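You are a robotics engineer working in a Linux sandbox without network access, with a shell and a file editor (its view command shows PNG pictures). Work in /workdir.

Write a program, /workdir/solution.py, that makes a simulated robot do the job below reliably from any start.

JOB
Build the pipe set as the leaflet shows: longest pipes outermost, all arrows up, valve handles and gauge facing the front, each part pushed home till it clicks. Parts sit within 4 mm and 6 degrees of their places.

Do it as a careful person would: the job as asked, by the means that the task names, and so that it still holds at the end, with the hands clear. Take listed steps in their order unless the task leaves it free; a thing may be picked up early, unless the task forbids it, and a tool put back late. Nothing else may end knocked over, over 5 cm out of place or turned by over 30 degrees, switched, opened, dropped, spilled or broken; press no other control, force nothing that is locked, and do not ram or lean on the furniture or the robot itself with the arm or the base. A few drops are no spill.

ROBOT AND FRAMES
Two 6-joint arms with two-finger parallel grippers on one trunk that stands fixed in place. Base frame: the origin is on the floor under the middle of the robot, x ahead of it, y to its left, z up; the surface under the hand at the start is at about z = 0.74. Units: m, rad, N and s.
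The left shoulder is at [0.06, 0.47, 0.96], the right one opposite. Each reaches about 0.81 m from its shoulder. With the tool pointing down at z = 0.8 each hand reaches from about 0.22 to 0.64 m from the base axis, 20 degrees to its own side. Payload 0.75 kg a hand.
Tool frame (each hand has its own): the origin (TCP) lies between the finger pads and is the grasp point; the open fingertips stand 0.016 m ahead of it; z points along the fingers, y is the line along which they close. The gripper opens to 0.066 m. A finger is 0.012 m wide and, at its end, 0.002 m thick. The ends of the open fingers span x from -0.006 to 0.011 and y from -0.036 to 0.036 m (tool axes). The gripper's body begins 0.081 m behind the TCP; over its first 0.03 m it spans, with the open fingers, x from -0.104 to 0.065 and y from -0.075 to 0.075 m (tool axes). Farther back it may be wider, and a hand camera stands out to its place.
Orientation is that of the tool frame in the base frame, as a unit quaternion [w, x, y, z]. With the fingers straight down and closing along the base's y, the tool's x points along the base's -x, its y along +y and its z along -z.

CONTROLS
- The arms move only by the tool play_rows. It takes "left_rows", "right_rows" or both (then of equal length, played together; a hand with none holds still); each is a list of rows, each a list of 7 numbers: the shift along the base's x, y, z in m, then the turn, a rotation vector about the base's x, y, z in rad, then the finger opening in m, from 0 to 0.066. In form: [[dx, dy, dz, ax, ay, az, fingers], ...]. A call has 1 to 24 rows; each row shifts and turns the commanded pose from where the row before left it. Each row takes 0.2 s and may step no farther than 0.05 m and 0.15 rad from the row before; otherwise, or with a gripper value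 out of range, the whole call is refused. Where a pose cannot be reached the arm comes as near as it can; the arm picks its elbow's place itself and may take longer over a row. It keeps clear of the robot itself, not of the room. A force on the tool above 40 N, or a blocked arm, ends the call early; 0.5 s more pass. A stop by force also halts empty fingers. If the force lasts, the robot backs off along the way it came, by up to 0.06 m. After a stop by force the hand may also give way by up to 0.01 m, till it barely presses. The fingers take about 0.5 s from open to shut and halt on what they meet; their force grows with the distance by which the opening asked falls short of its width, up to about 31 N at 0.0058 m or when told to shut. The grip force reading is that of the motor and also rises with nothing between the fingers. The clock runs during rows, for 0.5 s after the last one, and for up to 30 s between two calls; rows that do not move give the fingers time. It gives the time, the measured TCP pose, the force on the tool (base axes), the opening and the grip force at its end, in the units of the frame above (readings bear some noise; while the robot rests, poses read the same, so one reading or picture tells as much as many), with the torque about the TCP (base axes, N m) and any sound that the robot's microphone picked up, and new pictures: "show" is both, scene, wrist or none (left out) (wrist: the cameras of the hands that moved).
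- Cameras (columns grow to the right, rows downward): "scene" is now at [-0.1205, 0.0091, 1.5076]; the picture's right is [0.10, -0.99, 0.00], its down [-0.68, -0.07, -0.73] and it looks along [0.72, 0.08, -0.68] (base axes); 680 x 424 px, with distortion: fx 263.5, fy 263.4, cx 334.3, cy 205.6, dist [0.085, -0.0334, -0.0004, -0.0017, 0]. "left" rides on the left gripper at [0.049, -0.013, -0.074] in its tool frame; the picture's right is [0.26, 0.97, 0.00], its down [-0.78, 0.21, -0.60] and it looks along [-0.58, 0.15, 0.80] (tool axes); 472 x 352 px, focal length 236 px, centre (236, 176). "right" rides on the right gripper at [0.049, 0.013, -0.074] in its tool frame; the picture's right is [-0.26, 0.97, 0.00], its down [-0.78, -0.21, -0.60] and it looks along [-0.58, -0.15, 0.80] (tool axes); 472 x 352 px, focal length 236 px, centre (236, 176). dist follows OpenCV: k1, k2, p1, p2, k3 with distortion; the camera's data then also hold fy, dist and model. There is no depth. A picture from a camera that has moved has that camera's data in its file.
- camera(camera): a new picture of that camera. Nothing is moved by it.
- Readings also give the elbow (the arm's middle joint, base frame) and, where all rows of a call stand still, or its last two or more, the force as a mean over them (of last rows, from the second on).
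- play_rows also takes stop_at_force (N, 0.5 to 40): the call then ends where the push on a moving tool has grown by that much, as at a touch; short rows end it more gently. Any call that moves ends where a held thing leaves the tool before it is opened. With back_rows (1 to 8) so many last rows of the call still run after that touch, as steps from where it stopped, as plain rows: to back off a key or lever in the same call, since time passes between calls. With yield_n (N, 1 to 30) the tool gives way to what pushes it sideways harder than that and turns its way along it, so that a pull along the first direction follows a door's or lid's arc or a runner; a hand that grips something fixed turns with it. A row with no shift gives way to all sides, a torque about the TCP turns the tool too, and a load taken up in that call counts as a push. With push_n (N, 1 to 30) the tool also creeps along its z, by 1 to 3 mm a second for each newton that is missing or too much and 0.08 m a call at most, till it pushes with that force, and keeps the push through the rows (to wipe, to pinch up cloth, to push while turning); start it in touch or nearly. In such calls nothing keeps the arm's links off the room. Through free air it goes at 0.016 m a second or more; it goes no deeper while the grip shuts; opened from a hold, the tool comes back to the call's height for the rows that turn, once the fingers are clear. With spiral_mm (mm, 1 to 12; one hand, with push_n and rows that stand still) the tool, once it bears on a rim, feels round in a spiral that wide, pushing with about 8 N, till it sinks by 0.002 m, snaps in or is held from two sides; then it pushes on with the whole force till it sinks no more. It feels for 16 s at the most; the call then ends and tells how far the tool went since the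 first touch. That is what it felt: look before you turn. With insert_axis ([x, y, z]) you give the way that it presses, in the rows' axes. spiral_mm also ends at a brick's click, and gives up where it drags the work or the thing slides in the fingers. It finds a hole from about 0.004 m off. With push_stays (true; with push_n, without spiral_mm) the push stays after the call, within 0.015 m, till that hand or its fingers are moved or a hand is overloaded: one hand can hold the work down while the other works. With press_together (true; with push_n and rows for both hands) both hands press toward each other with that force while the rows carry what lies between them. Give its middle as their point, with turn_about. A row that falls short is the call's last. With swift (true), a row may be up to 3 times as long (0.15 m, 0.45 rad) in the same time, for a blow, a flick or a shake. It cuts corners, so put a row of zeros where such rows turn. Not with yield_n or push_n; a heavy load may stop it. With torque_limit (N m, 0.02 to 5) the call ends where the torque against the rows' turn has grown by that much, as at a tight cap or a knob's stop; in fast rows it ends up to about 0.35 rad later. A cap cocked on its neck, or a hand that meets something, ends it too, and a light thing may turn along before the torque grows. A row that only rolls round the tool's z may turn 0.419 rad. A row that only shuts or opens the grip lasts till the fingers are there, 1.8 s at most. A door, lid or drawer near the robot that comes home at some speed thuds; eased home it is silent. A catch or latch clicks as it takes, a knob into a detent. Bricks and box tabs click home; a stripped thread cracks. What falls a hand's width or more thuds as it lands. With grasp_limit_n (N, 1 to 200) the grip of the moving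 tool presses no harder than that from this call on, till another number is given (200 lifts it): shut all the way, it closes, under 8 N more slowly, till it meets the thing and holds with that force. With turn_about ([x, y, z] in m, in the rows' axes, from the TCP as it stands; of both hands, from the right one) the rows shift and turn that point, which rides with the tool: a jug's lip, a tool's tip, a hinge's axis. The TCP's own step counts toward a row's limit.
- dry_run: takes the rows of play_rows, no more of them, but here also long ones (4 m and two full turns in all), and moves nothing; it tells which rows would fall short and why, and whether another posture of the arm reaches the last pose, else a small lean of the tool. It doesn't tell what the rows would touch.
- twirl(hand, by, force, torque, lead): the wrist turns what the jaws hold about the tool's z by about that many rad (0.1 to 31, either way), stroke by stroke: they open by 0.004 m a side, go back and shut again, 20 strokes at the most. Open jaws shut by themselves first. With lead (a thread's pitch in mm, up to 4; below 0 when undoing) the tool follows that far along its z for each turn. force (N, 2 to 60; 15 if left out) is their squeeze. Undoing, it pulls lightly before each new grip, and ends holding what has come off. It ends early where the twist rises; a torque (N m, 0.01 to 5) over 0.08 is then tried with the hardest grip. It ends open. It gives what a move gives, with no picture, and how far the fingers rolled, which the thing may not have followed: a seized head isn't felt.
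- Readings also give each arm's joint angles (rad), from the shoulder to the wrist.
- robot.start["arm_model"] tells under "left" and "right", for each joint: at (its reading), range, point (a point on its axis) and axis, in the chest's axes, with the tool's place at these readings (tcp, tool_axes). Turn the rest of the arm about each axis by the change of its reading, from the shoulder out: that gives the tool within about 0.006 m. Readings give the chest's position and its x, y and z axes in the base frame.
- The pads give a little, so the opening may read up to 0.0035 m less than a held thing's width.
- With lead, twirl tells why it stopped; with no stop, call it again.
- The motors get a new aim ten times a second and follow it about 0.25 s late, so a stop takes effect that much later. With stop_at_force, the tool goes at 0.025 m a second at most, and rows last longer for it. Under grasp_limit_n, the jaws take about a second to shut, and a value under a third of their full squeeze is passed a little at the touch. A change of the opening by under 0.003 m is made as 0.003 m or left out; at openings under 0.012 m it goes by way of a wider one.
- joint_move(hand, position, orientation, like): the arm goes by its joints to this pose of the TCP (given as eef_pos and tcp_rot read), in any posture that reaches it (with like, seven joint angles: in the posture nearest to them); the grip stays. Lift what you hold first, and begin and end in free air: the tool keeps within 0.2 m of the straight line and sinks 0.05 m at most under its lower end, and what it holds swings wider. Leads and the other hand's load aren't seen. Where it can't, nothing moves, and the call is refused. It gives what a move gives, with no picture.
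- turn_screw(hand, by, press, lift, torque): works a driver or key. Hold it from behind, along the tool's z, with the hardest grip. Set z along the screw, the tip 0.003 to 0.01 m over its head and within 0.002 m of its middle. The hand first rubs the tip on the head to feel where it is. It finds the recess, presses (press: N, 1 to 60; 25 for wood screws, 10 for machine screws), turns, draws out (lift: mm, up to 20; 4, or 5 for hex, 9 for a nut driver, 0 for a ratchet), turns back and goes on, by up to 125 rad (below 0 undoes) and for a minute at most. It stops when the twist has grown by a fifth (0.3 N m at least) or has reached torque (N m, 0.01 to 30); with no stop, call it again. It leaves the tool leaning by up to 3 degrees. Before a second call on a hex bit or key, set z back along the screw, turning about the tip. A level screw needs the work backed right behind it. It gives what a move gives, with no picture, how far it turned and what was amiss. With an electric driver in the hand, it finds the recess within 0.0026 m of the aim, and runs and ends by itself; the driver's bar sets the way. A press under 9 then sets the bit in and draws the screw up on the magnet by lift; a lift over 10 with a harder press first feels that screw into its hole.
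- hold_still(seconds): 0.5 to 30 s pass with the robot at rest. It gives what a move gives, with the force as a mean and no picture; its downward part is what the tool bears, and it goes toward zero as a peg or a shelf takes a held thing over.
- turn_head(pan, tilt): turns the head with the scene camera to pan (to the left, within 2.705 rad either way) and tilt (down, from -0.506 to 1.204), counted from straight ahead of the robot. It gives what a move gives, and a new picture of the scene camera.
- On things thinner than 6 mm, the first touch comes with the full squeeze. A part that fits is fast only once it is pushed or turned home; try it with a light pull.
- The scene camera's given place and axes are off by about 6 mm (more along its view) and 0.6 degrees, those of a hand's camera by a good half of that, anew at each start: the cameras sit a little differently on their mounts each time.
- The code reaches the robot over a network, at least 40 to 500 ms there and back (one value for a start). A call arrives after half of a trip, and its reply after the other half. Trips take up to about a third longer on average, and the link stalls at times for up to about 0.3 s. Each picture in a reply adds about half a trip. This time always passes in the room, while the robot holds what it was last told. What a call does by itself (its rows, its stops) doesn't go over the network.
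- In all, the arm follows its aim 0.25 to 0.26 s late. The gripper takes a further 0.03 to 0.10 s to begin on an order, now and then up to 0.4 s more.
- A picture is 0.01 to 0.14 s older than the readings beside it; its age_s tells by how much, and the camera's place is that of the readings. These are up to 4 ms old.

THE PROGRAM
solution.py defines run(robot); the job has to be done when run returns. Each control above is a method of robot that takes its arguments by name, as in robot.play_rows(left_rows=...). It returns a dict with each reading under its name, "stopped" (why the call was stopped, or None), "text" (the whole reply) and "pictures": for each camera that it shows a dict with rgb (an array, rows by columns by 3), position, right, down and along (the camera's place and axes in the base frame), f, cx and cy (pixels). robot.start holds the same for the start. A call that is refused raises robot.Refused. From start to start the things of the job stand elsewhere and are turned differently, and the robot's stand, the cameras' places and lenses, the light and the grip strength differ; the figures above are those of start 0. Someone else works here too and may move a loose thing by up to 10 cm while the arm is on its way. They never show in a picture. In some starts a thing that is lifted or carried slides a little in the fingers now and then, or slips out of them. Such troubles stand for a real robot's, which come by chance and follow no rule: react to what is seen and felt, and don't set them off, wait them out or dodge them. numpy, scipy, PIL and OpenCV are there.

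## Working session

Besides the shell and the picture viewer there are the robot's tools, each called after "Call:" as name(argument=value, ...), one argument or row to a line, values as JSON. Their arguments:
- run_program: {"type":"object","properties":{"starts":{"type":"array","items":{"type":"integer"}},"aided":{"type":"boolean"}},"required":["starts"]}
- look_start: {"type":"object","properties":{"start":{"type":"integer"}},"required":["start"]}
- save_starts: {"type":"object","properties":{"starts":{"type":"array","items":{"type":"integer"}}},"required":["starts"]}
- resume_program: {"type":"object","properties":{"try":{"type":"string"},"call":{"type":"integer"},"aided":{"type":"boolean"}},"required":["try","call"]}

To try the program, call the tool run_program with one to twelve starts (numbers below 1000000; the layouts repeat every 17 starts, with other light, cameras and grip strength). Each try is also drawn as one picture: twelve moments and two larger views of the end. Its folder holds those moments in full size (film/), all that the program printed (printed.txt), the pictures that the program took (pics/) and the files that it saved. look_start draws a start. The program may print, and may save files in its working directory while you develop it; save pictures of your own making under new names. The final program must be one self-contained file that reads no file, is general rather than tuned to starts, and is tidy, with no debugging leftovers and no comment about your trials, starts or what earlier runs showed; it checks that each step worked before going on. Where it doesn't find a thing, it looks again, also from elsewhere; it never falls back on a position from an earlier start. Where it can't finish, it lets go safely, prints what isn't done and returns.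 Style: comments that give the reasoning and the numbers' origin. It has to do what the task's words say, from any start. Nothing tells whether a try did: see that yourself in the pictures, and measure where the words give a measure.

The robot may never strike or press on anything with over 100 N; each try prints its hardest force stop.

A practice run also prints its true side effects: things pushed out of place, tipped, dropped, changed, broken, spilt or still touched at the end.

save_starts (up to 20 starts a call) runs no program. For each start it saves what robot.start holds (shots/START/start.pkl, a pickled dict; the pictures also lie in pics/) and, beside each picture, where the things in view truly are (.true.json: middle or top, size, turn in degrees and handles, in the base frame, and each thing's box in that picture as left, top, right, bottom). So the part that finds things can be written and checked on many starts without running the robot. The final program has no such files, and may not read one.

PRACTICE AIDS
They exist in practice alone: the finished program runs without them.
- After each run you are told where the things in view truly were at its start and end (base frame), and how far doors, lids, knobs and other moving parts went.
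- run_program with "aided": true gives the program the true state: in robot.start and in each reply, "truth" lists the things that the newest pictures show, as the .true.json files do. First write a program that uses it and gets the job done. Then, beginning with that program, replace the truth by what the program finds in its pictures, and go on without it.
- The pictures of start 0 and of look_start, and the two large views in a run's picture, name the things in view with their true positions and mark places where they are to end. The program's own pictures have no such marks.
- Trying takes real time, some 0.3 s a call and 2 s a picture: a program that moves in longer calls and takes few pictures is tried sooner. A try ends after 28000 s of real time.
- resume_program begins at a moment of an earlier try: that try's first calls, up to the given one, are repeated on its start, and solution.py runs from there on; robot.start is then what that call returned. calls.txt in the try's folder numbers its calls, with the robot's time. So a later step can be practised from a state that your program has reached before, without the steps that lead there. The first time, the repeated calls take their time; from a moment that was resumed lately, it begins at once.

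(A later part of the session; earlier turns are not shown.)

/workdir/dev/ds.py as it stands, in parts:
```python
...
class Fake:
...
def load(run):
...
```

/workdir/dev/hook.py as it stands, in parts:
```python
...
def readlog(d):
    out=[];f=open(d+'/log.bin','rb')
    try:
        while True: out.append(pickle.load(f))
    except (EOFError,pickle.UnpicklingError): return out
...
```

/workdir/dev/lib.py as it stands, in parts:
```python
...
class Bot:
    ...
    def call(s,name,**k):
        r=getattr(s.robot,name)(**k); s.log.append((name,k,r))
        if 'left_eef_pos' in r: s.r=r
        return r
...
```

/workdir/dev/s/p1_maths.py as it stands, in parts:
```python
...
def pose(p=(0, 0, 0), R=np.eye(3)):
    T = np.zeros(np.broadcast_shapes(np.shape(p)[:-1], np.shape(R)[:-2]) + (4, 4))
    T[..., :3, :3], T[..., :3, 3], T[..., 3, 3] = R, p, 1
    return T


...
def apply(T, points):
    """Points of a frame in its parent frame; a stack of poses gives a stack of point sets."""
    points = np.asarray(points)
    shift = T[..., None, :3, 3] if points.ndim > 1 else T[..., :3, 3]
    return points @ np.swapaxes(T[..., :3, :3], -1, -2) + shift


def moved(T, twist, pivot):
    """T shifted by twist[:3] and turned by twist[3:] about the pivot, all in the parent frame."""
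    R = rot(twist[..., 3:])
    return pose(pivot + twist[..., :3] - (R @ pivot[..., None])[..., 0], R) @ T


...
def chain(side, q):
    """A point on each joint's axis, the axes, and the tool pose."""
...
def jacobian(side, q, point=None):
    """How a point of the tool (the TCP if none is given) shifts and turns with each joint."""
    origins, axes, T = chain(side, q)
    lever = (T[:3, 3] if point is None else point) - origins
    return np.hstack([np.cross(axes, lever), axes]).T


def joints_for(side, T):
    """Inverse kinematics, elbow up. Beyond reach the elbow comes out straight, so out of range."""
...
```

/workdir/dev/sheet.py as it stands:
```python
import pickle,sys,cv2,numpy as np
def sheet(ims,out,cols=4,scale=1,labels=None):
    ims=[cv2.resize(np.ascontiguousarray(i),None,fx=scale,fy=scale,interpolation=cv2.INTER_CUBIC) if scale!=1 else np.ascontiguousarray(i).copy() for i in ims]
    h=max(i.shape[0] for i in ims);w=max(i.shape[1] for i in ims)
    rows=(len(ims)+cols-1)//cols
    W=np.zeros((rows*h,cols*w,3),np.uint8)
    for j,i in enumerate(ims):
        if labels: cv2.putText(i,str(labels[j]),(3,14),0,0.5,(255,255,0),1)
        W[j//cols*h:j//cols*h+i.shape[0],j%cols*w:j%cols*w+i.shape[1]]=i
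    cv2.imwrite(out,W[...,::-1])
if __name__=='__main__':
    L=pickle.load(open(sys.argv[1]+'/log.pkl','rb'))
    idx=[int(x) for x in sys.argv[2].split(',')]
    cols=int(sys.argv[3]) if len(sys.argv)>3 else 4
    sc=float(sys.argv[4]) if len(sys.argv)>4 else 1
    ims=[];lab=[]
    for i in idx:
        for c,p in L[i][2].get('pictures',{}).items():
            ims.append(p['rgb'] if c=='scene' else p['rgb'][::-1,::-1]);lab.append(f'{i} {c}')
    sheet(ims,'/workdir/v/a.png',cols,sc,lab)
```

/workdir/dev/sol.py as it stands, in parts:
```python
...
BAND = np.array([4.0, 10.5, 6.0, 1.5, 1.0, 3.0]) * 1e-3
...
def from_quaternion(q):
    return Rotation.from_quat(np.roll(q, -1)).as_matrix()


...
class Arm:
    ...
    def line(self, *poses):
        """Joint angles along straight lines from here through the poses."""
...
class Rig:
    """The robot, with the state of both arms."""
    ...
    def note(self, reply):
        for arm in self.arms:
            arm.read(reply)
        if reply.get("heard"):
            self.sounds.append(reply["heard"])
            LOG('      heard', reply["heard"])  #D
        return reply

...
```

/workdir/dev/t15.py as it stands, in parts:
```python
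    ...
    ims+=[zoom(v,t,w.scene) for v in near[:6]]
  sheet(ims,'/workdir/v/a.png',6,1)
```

```bash
cd /workdir && cat runs/017_start0/printed.txt | sed 's/np.float64//g; s/array//g' | grep -v "support board" | head -150 | cut -c1-230
```

```text
  25   65s       reject peg board [518.3 400.6 756. ] 0.76 0.44 0.0
  25   65s       way round gauge [16.  6.] 
  25   65s       way round blue service valve 1133.63 
  25   65s       way round red service valve 882.7 
  25   65s       way round check valve [5.5 8.8] FLIPPED
  25   65s       way round red taped plastic pipe [13.2  4.9] 
  25   65s       way round blue taped copper pipe [12.3  4.1] 
  28   95s       support red taped copper pipe [101. 125.] 0.74
  28   95s     inspect 1 [ 2.2  4.3 -1.9] [-1.5  0.7  0. ]
  28   95s RED TAPED COPPER PIPE pick left 0.49 pitch 44 at [-0. -0. 60.] q [-0.3  0.4  2.2  1.6  0.6 -2.3]
  30  100s       support red taped copper pipe [111. 133.] 0.77
  30  100s     grasp [ 2.  -1.7  0.1] [ 0.2  1.  -0. ]
  33  107s       settle [0.4 0.9 0.1] [  2.1   0.6   3.1  18.2   0.2 -15.1]
  33  107s       at [ 0.4  0.9  0.1  0.1 -0.3 -0.1] [-1.3 -0.5 -5.6]
  34  108s       width 12.8 15.0
  36  112s     in hand [ 0.1  0.9 -1.5] [ 0.2 -2.3 -0.2] [150. 195.] 0.72
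  36  112s RED TAPED COPPER PIPE seat left 0.2 pitch 43 at [ 0.9  1.6 59. ] q [-0.9  0.7  1.3  0.9  0.7 -1.4]
  37  122s     watch 0.9
  39  128s     measure (([ 0.4,  0. , -0.4,  0. ,  0.6, -0. ]), (0.68)) (([ 2.9,  0.6, -1.2, -0.1,  0. ,  0.6]), (0.67))
  39  128s     miss [-1.5 -4.6 39.1 -0.9  0.4 -0.2]
  40  131s     miss [-0.7 -0.4 29.1 -0.3  0.3  0. ]
  41  132s     measure (([ 0., -0., -0.,  0.,  0., -0.]), (0.66)) (([ 0.3, -0.3, -0. ,  0.2,  0.1,  0.3]), (0.63))
  41  132s     miss [-1.3 -0.5 28.8 -0.3  0.1 -0.2]
  42  135s     miss [-1.2 -0.1 29.8  0.   0.1  0.4]
  43  136s     measure (([-0.1, -0. ,  0. ,  0.1, -0.3, -0.1]), (0.65)) (([ 0.2,  0.3, -0.2,  0.1, -0. ,  0.1]), (0.63))
  43  136s     miss [-0.9 -0.  29.6  0.3 -0.   0.3]
  44  139s     entered [ 0.7  0.3 16.9  0.2  0.1 -0. ] [ 0.9 -1.8  2.9]
  45  141s     down [0.5 1.  3.1 0.3 0.1 0.1] [-2.7  2.3  5.3]
  46  143s       heard snap
  46  143s     push 12 [ 0.6  2.8 -0.5  0.2 -0.5 -0. ] [ 1.4 -1.1 15.7]
  47  144s     measure (([ 0.3, -0.3, -6.1, -0.2, -0.1,  0.2]), (0.58)) (([-2.2, -0.4,  1.7, -0. , -0. , -0.7]), (0.69))
  47  144s     end [ 0.2  0.2  2.1  0.2 -0.3  0.6] ['snap']
  53  161s       support blue taped copper pipe [ 92. 115.] 0.72
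  53  161s       way round blue taped copper pipe [17.2  3.5] 
  53  161s     inspect 1 [ 0.5  2.3 -2.1] [-4.3  1.1  0.2]
  53  161s BLUE TAPED COPPER PIPE pick left 0.52 pitch 41 at [-0. -0. 48.] q [-0.6  0.5  1.9  1.   0.9 -2.3]
  55  166s       support blue taped copper pipe [ 93. 117.] 0.72
  55  166s     grasp [ 1.7  1.  -1.1] [ 1.8  0.6 -0.1]
  58  172s       settle [-0.8 -0.6  0.5] [-1.8 -1.  -2.  -7.6  4.3  7.2]
  59  174s       settle [-0.6  0.4 -0.7] [ 0.2  0.8  1.5 -0.7 -0.6  2.2]
  59  174s       at [-0.6  0.4 -0.7  0.1  0.2 -0.1] [-0.4  1.8 -5. ]
  60  176s       width 12.8 15.0
  62  179s     in hand [ 0.9  0.9 -1.5] [ 0.3  0.8 -0.3] [137. 185.] 0.69
  62  179s BLUE TAPED COPPER PIPE seat left 0.38 pitch 46 at [ 1.3  1.3 47.6] q [-0.9  0.9  1.1  0.8  0.6 -1.1]
  63  185s     watch 0.9
  65  191s     measure (([ 0.2,  0. , -0.2,  0.1, -0.2, -0.1]), (0.62)) (([-0.1, -0.4, -0.4, -0.1, -0.1, -0.2]), (0.67))
  65  191s       way round blue taped copper pipe [24.4  3.3] 
  65  191s     miss [-3.9  0.8 36.3 -0.3  0.5  0.8]
  66  194s     miss [-1.8 -0.7 28.  -0.1  0.6  0.1]
  67  195s     measure (([ 0. , -0. , -0. ,  0. ,  0.1,  0. ]), (0.62)) (([-0.2, -0.1,  0.1,  0.2,  0. ,  0.2]), (0.67))
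  67  195s     miss [-2.  -0.9 27.8 -0.2  0.4 -0.1]
  68  198s     miss [ 1.2 -0.7 30.9 -0.1 -0.2 -0. ]
  69  200s     measure (([ 0. , -0. , -0. , -0. ,  0.3,  0. ]), (0.6)) (([ 0. ,  0. ,  0.1, -0. , -0. , -0.2]), (0.71))
  69  200s     miss [ 1.2 -0.9 30.3 -0.4 -0.1  0.1]
  70  203s     miss [ 0.6 -0.3 30.2 -0.   0.3 -0.3]
  71  204s     measure (([-0.,  0.,  0., -0.,  0.,  0.]), (0.61)) (([-0.1,  0. ,  0. , -0. , -0. ,  0. ]), (0.67))
  71  204s     miss [ 0.5 -0.2 29.7 -0.1  0.4 -0.3]
  72  207s     entered [-0.2  0.2 17.9 -0.   0.3 -0.1] [-0.3 -0.7  3.5]
  73  208s     down [ 0.4  2.3  6.8  0.6 -0.3 -0.1] [ 0.3 -0.9  4.8]
  74  210s       heard snap
  74  210s     push 12 [-0.6  2.   0.9  0.2 -0.5  0.3] [ 4.1 -3.6 15.8]
  75  211s     measure (([ 0.2, -0.1, -1. ,  0.2,  6. , -0.2]), (0.6)) (([-0.6,  1.2,  0.3, -0.2, -0.2,  0.1]), (0.67))
  75  211s     end [-0.4 -2.3  1.1 -5.8  1.   0.3] ['snap']
  82  235s       support long copper pipe [ 84. 113.] 0.67
  82  235s     inspect 1 [-1.5 -7.6 -0.2] [ 3.1  0.6 -0.1]
  82  235s LONG COPPER PIPE pick left 0.44 pitch 42 at [ 0.  0. 73.] q [ 0.2  0.8  1.2 -0.7  1.4  2.1]
  84  240s       support long copper pipe [136. 174.] 0.73
  84  240s     grasp [ 0.5  3.7 -1.3] [-1.4 -0.1 -0. ]
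  87  246s       settle [0.3 0.3 0.8] [ 0.1  1.5 -5.8  1.6  5.5 -4. ]
  87  246s       at [ 0.3  0.3  0.8  0.   0.1 -0. ] [2.5 1.  1.9]
  88  248s       width 12.2 15.0
  90  251s     in hand [ 0.2  1.  -4.6] [-0.9  0.9  0.9] [136. 191.] 0.67
  90  251s LONG COPPER PIPE seat left 0.17 pitch 46 at [ 3.3  0.1 70. ] q [-0.4  0.6  1.5 -1.   0.8  1.7]
  91  259s     watch 1.0
  93  266s     measure (([ 1.1, -0.3, -0.4,  1.2, -2.7, -1.1]), (0.67)) (([-1.8, -2.1, -0.3,  0.1,  0.1, -0.8]), (0.67))
  93  266s     miss [ 0.6 -3.6 42.7 -1.  -3.4  0.7]
  94  269s     miss [-0.6 -1.7 31.1 -0.4  0.   0.2]
  95  270s     measure (([ 0.1, -0. , -0. , -0. , -0.1,  0. ]), (0.68)) (([ 0.3, -0.2, -0.1,  0.1,  0.1,  0.2]), (0.65))
  95  270s     miss [-0.7 -1.8 30.9 -0.2 -0.1  0. ]
  96  273s     miss [-0.3 -0.1 30.8 -0.1 -0.1 -0.1]
  97  274s     measure (([-0.,  0., -0.,  0.,  0., -0.]), (0.69)) (([-0. , -0. ,  0.3,  0. ,  0.1,  0. ]), (0.65))
  97  274s     miss [-0.3 -0.2 30.2 -0.  -0.1 -0.1]
  98  277s     entered [ 1.5  0.6 18.9  0.2 -0.1 -0.1] [0.4 0.  2.7]
  99  279s     down [ 1.   0.7  2.2  0.2 -0.1  0.2] [-0.2 -1.1  2.8]
 100  280s       heard snap
 100  280s     push 12 [ 1.  -0.2  1.  -0.  -0.1  0. ] [-1.3 -0.3 16.3]
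 101  282s     measure (([ 0.8, -0. , -1.6,  0. ,  2.8,  0. ]), (0.61)) (([-0.1,  1.2,  0.8, -0.2,  0.2,  0.2]), (0.76))
 101  282s     end [-2.2 -0.7  1.2 -0.6  2.7 -0.1] ['snap']
 107  300s       support long plastic pipe [ 64. 106.] 0.55
 107  300s     inspect 1 [-1.3  0.9  0.7] [-0.6  0.1  0. ]
 107  300s LONG PLASTIC PIPE pick left 1.0 pitch 45 at [-0. -0. 84.] q [-0.4  0.5  1.8  1.1  0.9 -2. ]
 110  316s       support long plastic pipe [110. 143.] 0.71
 110  316s     grasp [ 2.2  1.  -1.4] [0.5 0.1 0. ]
 112  320s       at [ 0.1 -0.1 -0.7 -0.2  0.  -0.2] [-8.3  1.8  4.1]
 113  322s       width 13.2 15.0
 115  325s     in hand [ 1.5  0.2 -2.7] [ 0.7  1.6 -0.7] [116. 177.] 0.62
 115  325s LONG PLASTIC PIPE seat left 0.69 pitch 47 at [ 2.   1.2 83.2] q [-0.9  1.1  0.6  0.1  0.6 -0.1]
 117  339s     watch 0.9
 119  345s     measure (([ 0. ,  0.2, -0.1, -0.1, -1. ,  0.1]), (0.55)) (([2.5, 1.8, 0.9, 0.1, 0.1, 0.1]), (0.68))
 119  345s     miss [ 0.6 -2.  37.   0.7 -0.1 -0.3]
 120  348s     miss [-0.2  0.7 40.8  0.5 -0.1  0. ]
 121  349s     measure (([-0. ,  0. , -0.1, -0. , -0.2,  0. ]), (0.54)) (([ 0.3,  0.8, -0. ,  0.1,  0. ,  0. ]), (0.69))
 121  349s     miss [ 0.5  0.6 40.8  0.6 -0.3 -0. ]
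 122  352s     entered [ 3.6  4.4 28.5  1.1 -1.2  0.1] [-1.   0.1  8.7]
 122  352s TROUBLE it caught on the rim
 123  354s LONG PLASTIC PIPE set down left 4.75 pitch 45 at [-2.  -2.2 83.1] q [-0.9  0.6  1.6 -1.1  0.8  1.9]
 126  367s     in hand [0.4 0.4 1.8] [-0.4  4.7  0.4] [ 89. 166.] 0.5
 128  372s     set down [-1.7  0.5 -0.3  0.4 -0.3 -0.1] [-2.3  3.1  8.2]
 134  388s       support long plastic pipe [ 98. 170.] 0.54
 134  388s     inspect 1 [0.6 2.1 2.8] [-1.4  0.5 -0. ]
 134  388s LONG PLASTIC PIPE pick right 0.68 pitch 59 at [ 0.  0. 73.] q [ 0.9  0.6  1.9  1.7  0.8 -2.4]
 136  393s       support long plastic pipe [107. 159.] 0.62
 136  393s     grasp [ 0.2  2.6 -0.5] [-2.2 -0.9  0. ]
 138  397s       at [ 0.2 -0.5  0.7  0.2  0.1  0.1] [-4.6 -5.9  4.6]
 139  399s       width 12.4 15.0
 141  402s     in hand [-0.7 -1.1 -0.6] [-0.7 -2.5  1.2] [105. 174.] 0.56
 141  402s LONG PLASTIC PIPE seat right 1.43 pitch 58 at [-1.4  0.8 72. ] q [ 0.9  0.7  1.5 -1.4  0.8  1.9]
 143  413s     watch 0.94
 145  419s     measure (([ 1.4,  0.4, -2.5,  0.3, -1.4, -0.4]), (0.46)) (([-1.7, -2.2,  0.7, -0.1,  0.1,  0.2]), (0.79))
 145  419s     miss [ 0.1 -1.6 39.8  0.9 -0.5 -0.8]
 146  422s     miss [ 1.5  0.2 31.2  0.  -0.1 -0.3]
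 147  423s     measure (([ 0.1,  0.1, -0.3,  0. ,  0.1, -0. ]), (0.52)) (([-0.4, -0.4, -0. , -0.1,  0.1, -0. ]), (0.79))
 147  423s     miss [ 1.2  0.2 30.8 -0.  -0.1 -0.3]
 148  426s     miss [ 1.8  0.3 29.9 -0.  -0.3 -0.2]
 149  427s     measure (([ 0.1,  0. , -0.1,  0. , -0.1, -0. ]), (0.51)) (([-0.1, -0.2, -0.3, -0.1,  0.1,  0. ]), (0.8))
 149  427s     miss [ 1.9  0.3 29.8  0.1 -0.3 -0.2]
 150  430s     miss [ 1.5 -1.2 29.6 -0.3 -0.1 -0.2]
 151  431s     measure (([-0. , -0. ,  0. , -0. ,  0.1,  0. ]), (0.51)) (([-0.2, -0. ,  0.2, -0. ,  0. ,  0. ]), (0.8))
 151  431s     miss [ 1.6 -1.  29.2 -0.3 -0.1 -0.2]
 152  434s     miss [-0.3  0.4 31.5  0.2  0.3 -0. ]
 153  435s     measure (([ 0.1,  0. , -0. ,  0. ,  0. , -0. ]), (0.51)) (([-0. , -0.3, -0.2, -0. ,  0.1,  0.1]), (0.8))
 153  435s     miss [-0.5  0.  31.2  0.3  0.2 -0.1]
 154  438s     entered [-1.2 -0.4 18.  -0.   0.3 -0. ] [2.5 2.5 3.7]
 155  440s     down [-1.7  0.3  2.7  0.   0.3  0.1] [0.5 3.1 5.6]
 156  442s       heard snap
 156  442s     push 12 [-1.5  0.1  1.6  0.1  0.4 -0.1] [ 1.5  3.1 17.4]
 157  443s     measure (([-0.6, -0.1,  0.6,  0.3, -0.4, -0.5]), (0.45)) (([ 1.9,  1.1, -0.2,  0.2, -0.2, -0.1]), (0.77))
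 157  443s     end [ 0.3  0.1  2.6  0.4 -0.5  0.1] ['snap']
 163  458s       support collet cover on the red taped copper pipe [ 82. 112.] 0.66
 163  458s     inspect 1 [-0.2  1.1  0.2] [-0.7 -0.1  0.5]
 163  458s COLLET COVER ON THE RED TAPED COPPER PIPE pick left 2.55 pitch 47 at [-4.9  0.  12.9] q [-1.2  0.9  1.4  1.2  0.7 -1.9]
 166  469s       support collet cover on the red taped copper pipe [72. 95.] 0.67
 166  469s     grasp [ 0.6 -2.8 -1.4] [-0.  -0.4 -0. ]
 169  475s       settle [ 0.4 -0.3  0.7] [ 0.6 -1.6  1.8  4.7 -2.6 -3.7]
 169  475s       at [ 0.4 -0.3  0.7 -0.2 -0.1 -0.1] [-3.9 10.2  4.4]
 170  476s       width 28.0 29.0
 172  480s     in hand [-0.9  0.7  0.6] [-0.   1.7  0. ] [ 72. 125.] 0.53
 172  480s COLLET COVER ON THE RED TAPED COPPER PIPE seat left 0.73 pitch 47 at [ 0.7 -6.2 12.5] q [-0.9  0.8  1.4  1.1  0.7 -1.6]
 173  484s     watch 0.87
 175  490s     measure (([ 0. ,  0. ,  0.1,  0.2, -0. , -0.2]), (0.56)) (([ 0.4, -0.2, -0.1,  0. ,  0.2, -0. ]), (0.63)) (([ 0. ,  0.1,  0.4, -0.1, -0. ,  0.3]), (0.76))
```

View /workdir/runs/017_start0/film.png

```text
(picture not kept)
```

```bash
cd /workdir && cat runs/017_start0/printed.txt | sed 's/np.float64//g; s/array//g' | grep -v "support board" | awk '$1>=175 && $1<=291' | grep -v "measure" | cut -c1-150 | sed 's/collet cover on the//I'
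```

```text
 175  490s     miss [-1.1  0.7 86.6  0.1 -0.8 -0.1]
 176  493s     miss [-1.3  1.3 74.2  0.2  0.1  0.1]
 177  494s     miss [-1.3  1.3 73.8  0.7  0.5  0.6]
 178  497s     miss [ 0.8 -0.3 72.8 -0.1 -0.1 -0.3]
 179  498s     miss [ 0.5 -0.8 70.5  0.2  0.1 -0.4]
 180  501s     entered [-0.4  0.2 60.5  0.2  0.2  0. ] [ 0.3 -1.8  3.2]
 181  504s     down [-0.3  0.8  1.   0.2  0.3 -0. ] [ 0.5 -0.2  3.8]
 182  506s     push 12 [-1.8 -0.8 -4.  -0.4  0.   0.5] [ 3.3 -3.1  7.5]
 183  507s     push 17 [-1.7 -0.7 -4.1 -0.4 -0.2  0.6] [ 0.   2.5 13.7]
 184  509s       heard snap
 184  509s     push 21 [-1.9 -0.6 -5.1 -0.6 -0.3  0.7] [ 3.2 -0.6 15.6]
 185  510s     end [ 0.2 -0.2 -2.5  1.1 -1.2  0.4] ['snap']
 191  528s       support  blue taped copper pipe [ 81. 110.] 0.67
 191  528s     inspect 1 [ 0.5  1.8 -1.2] [ 0.2  2.3 -0.2]
 191  528s  BLUE TAPED COPPER PIPE pick right 2.79 pitch 45 at [-4.3  2.5 12.9] q [ 1.1  0.6  2.1 -0.9  1.   2.6]
 195  544s       support  blue taped copper pipe [72. 90.] 0.7
 195  544s     grasp [-0.1 -0.9  0.2] [-1.8 -1.6  0. ]
 197  548s       at [-0.3 -0.3 -0.6 -0.1  0.2 -0. ] [1.1 2.1 2.6]
 198  550s       width 28.0 29.0
 200  553s     in hand [ 1.1 -0.8 -0.8] [-0.1  0.5  0.1] [ 74. 111.] 0.6
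 200  553s  BLUE TAPED COPPER PIPE seat right 0.77 pitch 46 at [ 0.2 -3.8 13.1] q [ 0.9  0.9  1.2 -0.9  0.7  1.4]
 201  559s     watch 0.71
 203  564s     miss [ 4.3 -2.1 62.8 -2.4 -1.7  0.4]
 204  568s     miss [ 1.   0.1 58.8  0.  -0.5 -0. ]
 205  569s     miss [ 0.9  0.1 58.4  0.5  0.3  0.1]
 206  572s     miss [-0.6 -0.6 60.8 -0.1  0.2 -0.2]
 207  573s     miss [-0.4 -0.7 60.5  0.  -0.4 -0.2]
 208  576s     entered [ 0.   0.8 48.1 -0.  -0.1 -0.2] [1.4 2.1 3.4]
 209  578s     down [-7.1  8.3 40.6  2.7  2.1  0. ] [-7.4 -6.1 23. ]
 210  580s       heard snap
 210  580s     push 12 [  3.9  -0.8 -10.6  -0.6  -0.8  -0.3] [ 3.1  4.4 12.3]
 211  581s     end [ 2.5  0.3 -7.3  3.8  0.4  1.1] ['snap']
 218  603s       support  long copper pipe [ 77. 110.] 0.63
 218  603s     inspect 1 [ 1.8 -0.4 -0.6] [-1.7  3.2  0.3]
 218  603s  LONG COPPER PIPE pick left 2.6 pitch 44 at [-1.3 -4.8 12.9] q [-0.9  0.7  1.8  0.8  1.1 -2.5]
 222  618s       support  long copper pipe [75. 95.] 0.71
 222  618s     grasp [-1.7 -1.2 -0.3] [ 2.4 -2.2  0. ]
 225  624s       settle [-0.   0.4  0.3] [ 0.8 -1.1  0.8 -0.7  0.3 -0.1]
 225  624s       at [-0.   0.4  0.3 -0.   0.   0.1] [ 2.4 -4.6 -5.2]
 226  626s       width 28.0 29.0
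 228  629s     in hand [ 0.   0.4 -0.1] [-0.2  0.6  0.2] [ 74. 129.] 0.53
 228  629s  LONG COPPER PIPE seat left 0.64 pitch 45 at [-4.7 -1.6 12.8] q [-0.3  0.7  1.5 -1.   0.8  1.8]
 230  640s     watch 0.9
 232  646s     miss [ -5.6   5.2 104.5   0.5  -0.2  -1.5]
 233  650s     miss [ 1.  -1.4 95.6 -0.1 -0.1 -0.5]
 234  651s     miss [ 0.  -1.  93.2  0.3  0.5 -0.3]
 235  654s     miss [-0.6  0.4 96.8  0.3  0.2 -0.1]
 236  655s     miss [-0.7  0.2 96.3  0.1  0.4 -0.1]
 237  658s     entered [-0.1 -0.5 83.   0.1  0.  -0.3] [ 1.  -1.7  4. ]
 238  661s     down [-0.7  1.2  0.5  0.3  0.1 -0. ] [ 1.2 -0.9  4.1]
 239  663s       heard snap
 239  663s     push 12 [-0.5 -0.2 -4.7 -0.2  0.2  0.2] [ 3.1 -1.3 13.1]
 240  664s     end [-1.9 -0.6 -4.  -0.2  0.5 -0. ] ['snap']
 246  683s       support  long plastic pipe [ 77. 112.] 0.62
 246  683s     inspect 1 [1.2 0.1 0.4] [-1.3  1.4  0. ]
 246  683s  LONG PLASTIC PIPE pick left 9.84 pitch 14 at [ 0.9 -1.6 14.8] q [-0.2  0.4  2.2  0.3  0.7 -2.4]
 250  702s       support  long plastic pipe [71. 91.] 0.69
 250  702s     grasp [-0.6 -1.9  1.8] [ 2.6  2.3 -0. ]
 252  706s       at [-0.7  0.6 -0.2 -0.1  0.2 -0. ] [ 1.3 -0.3  3.5]
 253  708s       width 27.6 29.0
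 255  711s     in hand [-0.4  0.4  1.5] [ 1.3 -3.1 -0.3] [ 84. 121.] 0.63
 255  711s  LONG PLASTIC PIPE set down left 7.73 pitch 12 at [-1.9  1.  16.2] q [-1.2  0.8  1.5  0.2  0.8 -0.5]
 258  722s     in hand [ 2.9 -0.2  1. ] [-0.9  0.2  0.2] [ 93. 123.] 0.69
 260  727s     set down [-0.3  1.  -0.8  0.2  0.3  0.1] [-1.5  4.3  8.9]
 266  744s       support  long plastic pipe [ 66. 120.] 0.5
 266  744s     inspect 1 [ 1.5  3.8 -0.4] [ 0.9  1.  -0. ]
 266  744s  LONG PLASTIC PIPE pick right 2.86 pitch 46 at [ 3.5 -3.5 12.9] q [ 0.8  0.9  1.5  1.   1.  -2.2]
 268  748s       support  long plastic pipe [60. 92.] 0.58
 268  748s     grasp [0.4 0.1 0.5] [ 0.4 -0.3 -0. ]
 271  755s       settle [-0.9 -0.1 -1.2] [ 2.1  1.1  1.2 -1.8 -3.1  3.8]
 272  756s       settle [-0.9  0.1 -1.1] [ 2.4  0.9  1.1 -1.6 -3.3 -3.2]
 273  758s       settle [-1.  -0.  -1.2] [ 2.5  0.9  1.2 -2.  -3.  -3.4]
 273  758s       at [-1.  -0.  -1.2 -0.  -0.2  0.3] [ 2.7 -1.7  7. ]
 274  760s       width 27.8 29.0
 276  763s     in hand [ 0.2 -0.6  0.6] [-0.8  2.1  0.9] [ 47. 108.] 0.39
 276  763s  LONG PLASTIC PIPE seat right 0.63 pitch 47 at [-0.7 -5.5 13.3] q [ 0.9  0.7  1.5 -1.1  0.8  1.8]
 278  773s     watch 0.87
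 280  780s     miss [  0.1  -4.2 104.8  -0.7  -2.1  -0.1]
 281  783s     miss [-0.1 -1.2 97.6 -0.2  0.1 -0.2]
 282  784s     miss [ 0.2 -1.7 95.6  0.   0.1 -0.2]
 283  787s     miss [ 0.  -0.7 96.8 -0.2 -0.   0. ]
 284  788s     miss [ 0.3 -0.7 96.4 -0.5 -0.  -0. ]
 285  791s     entered [ 0.2  0.3 82.9 -0.2  0.1  0.1] [1.5 2.7 3.4]
 286  795s     down [-0.7 -0.5  0.  -0.1  0.2  0.2] [0.8 1.4 4.1]
 287  796s     push 12 [ 0.9 -1.5 -3.9 -0.5 -0.1 -0.2] [-2.2 -3.2 14. ]
 288  798s     push 17 [ 1.  -1.8 -3.8 -0.8  0.3 -0.6] [ 0.6 -1.1 12.7]
 289  800s       heard snap
 289  800s     push 21 [ 0.8 -1.4 -4.8 -0.9  0.4 -0.6] [ 5.6  5.  16. ]
 290  801s     end [-0.2 -0.1 -4.5  1.3  0.8 -0.3] ['snap']
```

```bash
cd /workdir/dev && cat > an1.py <<'E'
from ds import *
import hook
def track(d):
    L=hook.readlog('/workdir/runs/'+d);rig=Rig(Fake(L[0][3]));aim={};out=[]
    for n,nm,k,r in L[1:]:
        prev={a.side:a.reading for a in rig.arms};rig.note(r)
        if nm=='joint_move': aim[k['hand']]=pose(k['position'],from_quaternion(k['orientation']))
        for a in rig.arms:
            rows=k.get(a.side+'_rows')
            if rows is None or a.side not in aim: continue
            T=[aim[a.side]]
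            for x in rows: T.append(moved(T[-1],np.array(x[:6]),T[-1][:3,3]))
            aim[a.side]=T[-1];Q=joints_for(a.side,np.array(T))
            out.append(dict(n=n,side=a.side,Q=Q,q=a.reading,q0=prev[a.side],F=a.force,M=a.torque,r=r,w=a.width))
            if r['stopped']: aim.pop(a.side)
    return out
if __name__=='__main__':
  O=track('017_start0')
  np.set_printoptions(precision=1)
  for o in O:
    if o['n'] in(117,120,122,123,204,208,209,210): print(o['n'],o['side'],len(o['Q']),o['r']['time_s'],'aim-q',(o['Q'][-1]-o['q'])*1e3,'moved',(o['q']-o['q0'])*1e3,'q',o['q'],o['F'],o['M'],[l for l in o['r']['text'].split('\n') if not l.startswith(('left','right','chest','head','time'))])
E
python3 an1.py; ls ../runs/017_start0/pics | head -5; ls ../runs/017_start0/pics | wc -l;  ls ../runs/017_start0/film; du -sh ../runs/017_start0; df -h /workdir | tail -1
```

```text
117 left 17 339.0 aim-q [  4.6 -16.3 -14.9   2.1  -1.8   1.4] moved [ -65.8  215.2 -226.4 -834.6  -33.5 1482.7] q [-0.9  1.   0.6  0.2  0.8 -0.1] [-13.2  16.7  -0.1] [-0.1 -0.1  0. ] []
120 left 7 347.6 aim-q [  5.5 -21.3  -1.2  -0.5  -8.5  -2.3] moved [  4.1  17.3 -47.6  -4.8  31.8   3.1] q [-0.9  1.1  0.5  0.2  0.8 -0.1] [ 1.9 -2.8  2.1] [ 0.1  0.1 -0.1] []
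122 left 9 352.0 aim-q [ 4.5  4.3  2.9 -4.2  8.2  0. ] moved [  2.7  10.3  28.9  -0.4 -56.3  -5.4] q [-0.9  1.1  0.5  0.2  0.7 -0.1] [-1.   0.1  8.7] [0.1 0.1 0. ] []
123 left 5 353.8 aim-q [ -5.5 -35.3 -12.5  -2.6   8.7   5.4] moved [ -4.5 -19.8  30.1   9.3  12.5   0.4] q [-0.9  1.1  0.6  0.2  0.8 -0.1] [ 10.5 -13.9  -0.8] [-0.2  0.   0. ] []
204 right 8 567.5 aim-q [ 2.2 -7.7 -7.3 -6.  -5.1  4.1] moved [  8.7   8.9  22.1 -92.8 -31.2 102.1] q [ 0.9  0.8  1.2 -0.9  0.8  1.3] [-1.7 -3.6  2.6] [ 0.  -0.1  0.1] []
208 right 7 575.7 aim-q [ -6.1  -8.6   1.4 -12.9 -11.6   7.1] moved [ -3.7  17.5  11.1 -21.5 -24.5  31.6] q [ 0.9  0.8  1.2 -0.9  0.8  1.3] [1.4 2.1 3.4] [-0.2  0.1 -0. ] []
209 right 10 578.5 aim-q [ -6.3  40.5  19.    0.1 -21.2  15.7] moved [  -0.    28.6    3.8 -109.6  -51.2  115.7] q [ 0.9  0.8  1.2 -1.   0.7  1.4] [-7.4 -6.1 23. ] [-0.2  0.1 -0.1] []
210 right 4 580.0 aim-q [-4.2 17.5 10.6 23.6 -0.4 -2.6] moved [ -2.1  61.1  30.3   8.7 -16.9  18.5] q [ 0.9  0.9  1.2 -1.   0.7  1.5] [ 3.1  4.4 12.3] [-0.2 -0.  -0.1] ['heard: snap']
000_left.json
000_left.png
000_right.json
000_right.png
000_scene.json
282
00_0s.png
01_25s.png
02_63s.png
03_107s.png
04_148s.png
05_195s.png
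06_279s.png
07_354s.png
08_440s.png
09_550s.png
10_760s.png
11_870s.png
125M	../runs/017_start0
/dev/vda        252G  2.6G   79G   4% /
```

```bash
cd /workdir/dev && cat > an2.py <<'E'
from an1 import *
def plot(series,out,cols=3,W=420,H=260):
    ims=[]
    for title,x,y,c in series:
        im=np.full((H,W,3),255,np.uint8);x=np.array(x);y=np.array(y);x0,x1=np.quantile(x,[0,1]);y0,y1=np.quantile(y,[.02,.98]);d=(y1-y0)*.2;y0-=d;y1+=d
        px=lambda a,b:(int(35+(a-x0)/(x1-x0+1e-9)*(W-45)),int(H-15-(b-y0)/(y1-y0+1e-9)*(H-30)))
        st=5 if y1-y0>14 else 1
        for v in range(-100,100,st):
            if y0<v<y1: cv2.line(im,px(x0,v),px(x1,v),(220,220,220));cv2.putText(im,str(v),(0,px(0,v)[1]+4),0,.35,(0,0,0))
        for a,b,k in zip(x,y,c): cv2.circle(im,px(a,b),2,[(255,0,0),(0,0,255),(255,160,0),(0,170,170)][k],-1)
        cv2.putText(im,f'{title} x {x0:.2f}..{x1:.2f}',(40,12),0,.4,(0,0,0));ims.append(im)
    sheet(ims,out,cols)
if __name__=='__main__':
  O=track(sys.argv[1]);S=[]
  for j in range(6):
    x=[];y=[];c=[]
    for o in O:
        Q=o['Q'][:,j];d=np.diff(Q);nz=np.flatnonzero(abs(d)>1e-5)
        if not len(nz) or o['F'][2]>9: continue
        s=np.sign(d[nz[-1]]);k=nz[-1]
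        while k>0 and d[k-1]*s>=0: k-=1
        if abs(Q[-1]-Q[k])<3.2*BAND[j]+.004: continue
        org,ax,T=chain(o['side'],o['q']);P=[(org[1]+org[2])/2,(org[2]+org[3])/2,T[:3,3]-.1*T[:3,2]];m=[.8,.7,.9]
        tau=sum(np.cross(p-org[j],-9.8*mm*Z)@ax[j] for p,mm,jj in zip(P,m,(1,2,5)) if j<=jj)
        x.append(tau if j in(1,2,3,4) else d[nz[-1]]*1e3);y.append((Q[-1]-o['q'][j])*1e3);c.append(int(s>0)+2*(o['side']=='right'))
    S.append((f'joint {j}',x,y,c))
  plot(S,'/workdir/v/a.png')
E
python3 an2.py 017_start0
```

```text
(no output)
```

View /workdir/v/a.png

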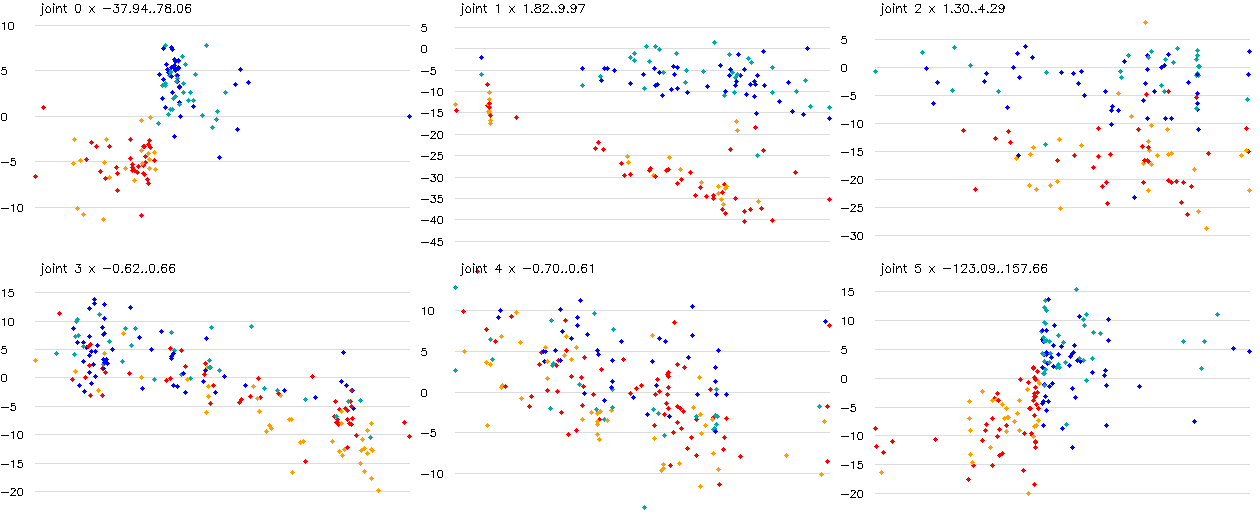

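```bash
cd /workdir/dev && cat > an3.py <<'E'
from an2 import *
def grav(side,q):
    org,ax,T=chain(side,q);P=[(org[1]+org[2])/2,(org[2]+org[3])/2,apply(T,[-.015,0,-.12])];m=[.8,.7,.9]
    return np.array([sum(np.cross(p-org[j],-9.8*mm*Z)@ax[j] for p,mm,jj in zip(P,m,(1,2,5)) if j<=jj) for j in range(6)])
if __name__=='__main__':
  O=sum([track(d) for d in sys.argv[1:]],[]);S=[]
  for j in range(6):
    A=[];y=[];c=[];N=[];TT=[]
    for o in O:
        Q=o['Q'][:,j];d=np.diff(Q);nz=np.flatnonzero(abs(d)>1e-5)
        if not len(nz) or o['F'][2]>9: continue
        s=np.sign(d[nz[-1]]);k=nz[-1]
        while k>0 and d[k-1]*s>=0: k-=1
        if abs(Q[-1]-Q[k])<3.2*BAND[j]+.008: continue
        t=grav(o['side'],o['q'])[j];r=o['side']=='right'
        A.append([1,r,t,s,s*r,s*abs(t),s*min(abs(d[nz[-1]])*50,1)]);y.append((Q[-1]-o['q'][j])*1e3);c.append(int(s>0)+2*r);N.append(o['n'])
        TT.append((jacobian(o['side'],o['q']).T@np.r_[o['F'],o['M']])[j])
    A=np.array(A,float);y=np.array(y);w=np.ones(len(y))
    for _ in range(8):
        b=np.linalg.lstsq(A*w[:,None],y*w,rcond=None)[0];e=y-A@b;w=1/np.sqrt(1+(e/2)**2)
    print(j,b.round(1),'mad',np.median(abs(e)).round(2),'corr with torque',np.corrcoef(e,TT)[0,1].round(2))
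    S.append((f'joint {j}',N,e,c))
  plot(S,'/workdir/v/a.png')
E
python3 an3.py 017_start0
```

```text
0 [-0.5 -0.6  0.   5.2 -0.8  0.  -0.9] mad 1.47 corr with torque 0.13
1 [-2.4  1.4 -2.4  2.9  0.6  1.4 -0.5] mad 1.89 corr with torque -0.03
2 [-5.5  2.2 -1.2  5.6  1.5 -0.4  4.6] mad 2.59 corr with torque -0.06
3 [ -0.4  -1.7 -12.5  -0.4   2.1   2.7   2. ] mad 2.1 corr with torque -0.11
4 [  1.2  -3.3 -11.6   1.4  -1.1  -0.1   1.9] mad 2.56 corr with torque -0.02
5 [-2.3  2.5 -8.9  2.2  0.7  1.8  4.2] mad 3.37 corr with torque -0.07
```

View /workdir/v/a.png

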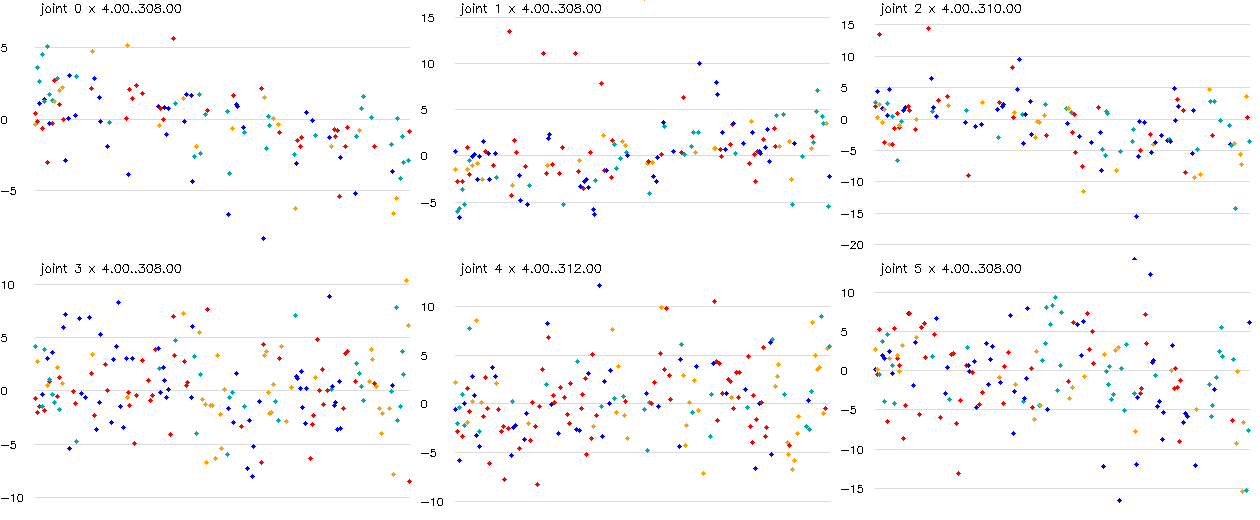

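```bash
cd /workdir/dev && cat > an4.py <<'E'
from an3 import *
import hook
old=hook.readlog
hook.readlog=lambda d:[(i,*x) for i,x in enumerate(pickle.load(open(d+'/log.pkl','rb')))]
for k in range(0,17,2):
  O=track(RUNS[k]);s_=''
  for side in('left','right'):
   for j in (0,1,2):
    A=[];y=[]
    for o in O:
        Q=o['Q'][:,j];d=np.diff(Q);nz=np.flatnonzero(abs(d)>1e-5)
        if not len(nz) or o['side']!=side: continue
        s=np.sign(d[nz[-1]]);k_=nz[-1]
        while k_>0 and d[k_-1]*s>=0: k_-=1
        if abs(Q[-1]-Q[k_])<3.2*BAND[j]+.008: continue
        t=grav(o['side'],o['q'])[j]
        A.append([1,s]);y.append((Q[-1]-o['q'][j])*1e3-[0,-2-2.4*t+s*(3+1.4*t),-4.4-1.2*t][j])
    b=np.linalg.lstsq(np.array(A),y,rcond=None)[0];s_+=f' {b.round(1)} {np.std(y-np.array(A)@b):.1f} |'
  print(k,s_)
E
python3 an4.py
```

```text
Traceback (most recent call last):
  File "/workdir/dev/an4.py", line 6, in <module>
    O=track(RUNS[k]);s_=''
  File "/workdir/dev/an1.py", line 6, in track
    prev={a.side:a.reading for a in rig.arms};rig.note(r)
                                              ~~~~~~~~^^^
  File "/workdir/dev/sol.py", line 590, in note
    arm.read(reply)
    ~~~~~~~~^^^^^^^
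  File "/workdir/dev/sol.py", line 493, in read
    q = np.delete(reply[self.side + "_joint angles"], 2) * self.signs
                  ~~~~~^^^^^^^^^^^^^^^^^^^^^^^^^^^^^
KeyError: 'left_joint angles'
```

```bash
cd /workdir/dev && sed -i "s/^    for n,nm,k,r in L\[1:\]:/    for n,nm,k,r in [x for x in L[1:] if 'left_eef_pos' in x[3]]:/" an1.py && python3 an4.py
```

```text
0  [-1.   4.4] 1.2 | [-1.4 -2.5] 1.5 | [1.6 6.6] 2.0 | [1.2 4. ] 1.5 | [-1.5 -1.7] 0.7 | [1.8 8. ] 1.9 |
2  [-0.1  4.3] 2.1 | [-0.4 -1.3] 2.0 | [-1.4  8.1] 3.1 | [-1.3  6.4] 1.6 | [-2.6 -2.2] 2.2 | [0.8 6.3] 3.6 |
4  [0.8 4.8] 2.7 | [-2.2 -1.3] 2.3 | [2.8 6.9] 2.5 | [-0.8  6.8] 2.2 | [-1.6 -2.6] 5.5 | [4.5 5.3] 9.1 |
6  [0.7 4.9] 1.5 | [-1.6 -1.2] 3.5 | [1.9 8.2] 5.4 | [-1.   6.3] 1.4 | [-1.5 -1.9] 1.1 | [-0.1  7.3] 2.7 |
8  [2.3 6.3] 2.5 | [ 0.1 -1.4] 3.7 | [-1.7 10.4] 6.3 | [-0.3  3.5] 1.7 | [ 2.9 -0.6] 4.6 | [-4.2  7.9] 9.7 |
10  [-0.9  5. ] 2.2 | [-1.9 -0.6] 2.4 | [1.6 7. ] 4.0 | [-0.   4.8] 2.6 | [-2.2 -2. ] 3.2 | [1.3 4.4] 6.1 |
12  [-1.2  5.3] 1.5 | [-2.4 -2.2] 3.2 | [1.5 6.9] 5.6 | [-0.1  4.7] 1.6 | [-0.7 -3. ] 2.7 | [1.6 4.4] 3.7 |
14  [0.6 7.6] 2.4 | [-2.2 -2.6] 3.2 | [3.5 7.1] 5.0 | [-0.6  5.3] 1.7 | [-3.4 -0.1] 3.9 | [2.2 8.9] 5.5 |
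16  [1.3 6.6] 3.8 | [-2.3 -1.5] 5.1 | [1.7 8.6] 8.6 | [0.4 5.5] 1.6 | [-1.1 -0.5] 3.7 | [ 0.7 11.1] 6.4 |
```

```bash
cd /workdir/dev && cat > pv.py <<'E'
"""pv.py run call[l|r],...: pictures from a log"""
import sys;sys.path.insert(0,'/workdir/dev')
import hook;from sheet import sheet
L={x[0]:x for x in hook.readlog('/workdir/runs/'+sys.argv[1])};ims=[];lab=[]
for a in sys.argv[2].split(','):
    n=int(a.rstrip('lr'))
    for c,p in L[n][3]['pictures'].items():
        if a[-1].isdigit() or a[-1]==c[0]: ims.append(p['rgb'][::-1,::-1]);lab.append(f'{n} {c}')
sheet(ims,'/workdir/v/a.png',int(sys.argv[3]) if len(sys.argv)>3 else 3,float(sys.argv[4]) if len(sys.argv)>4 else 1,lab)
E
python3 pv.py 017_start0 207,211,311 2 1.4
```

```text
(no output)
```

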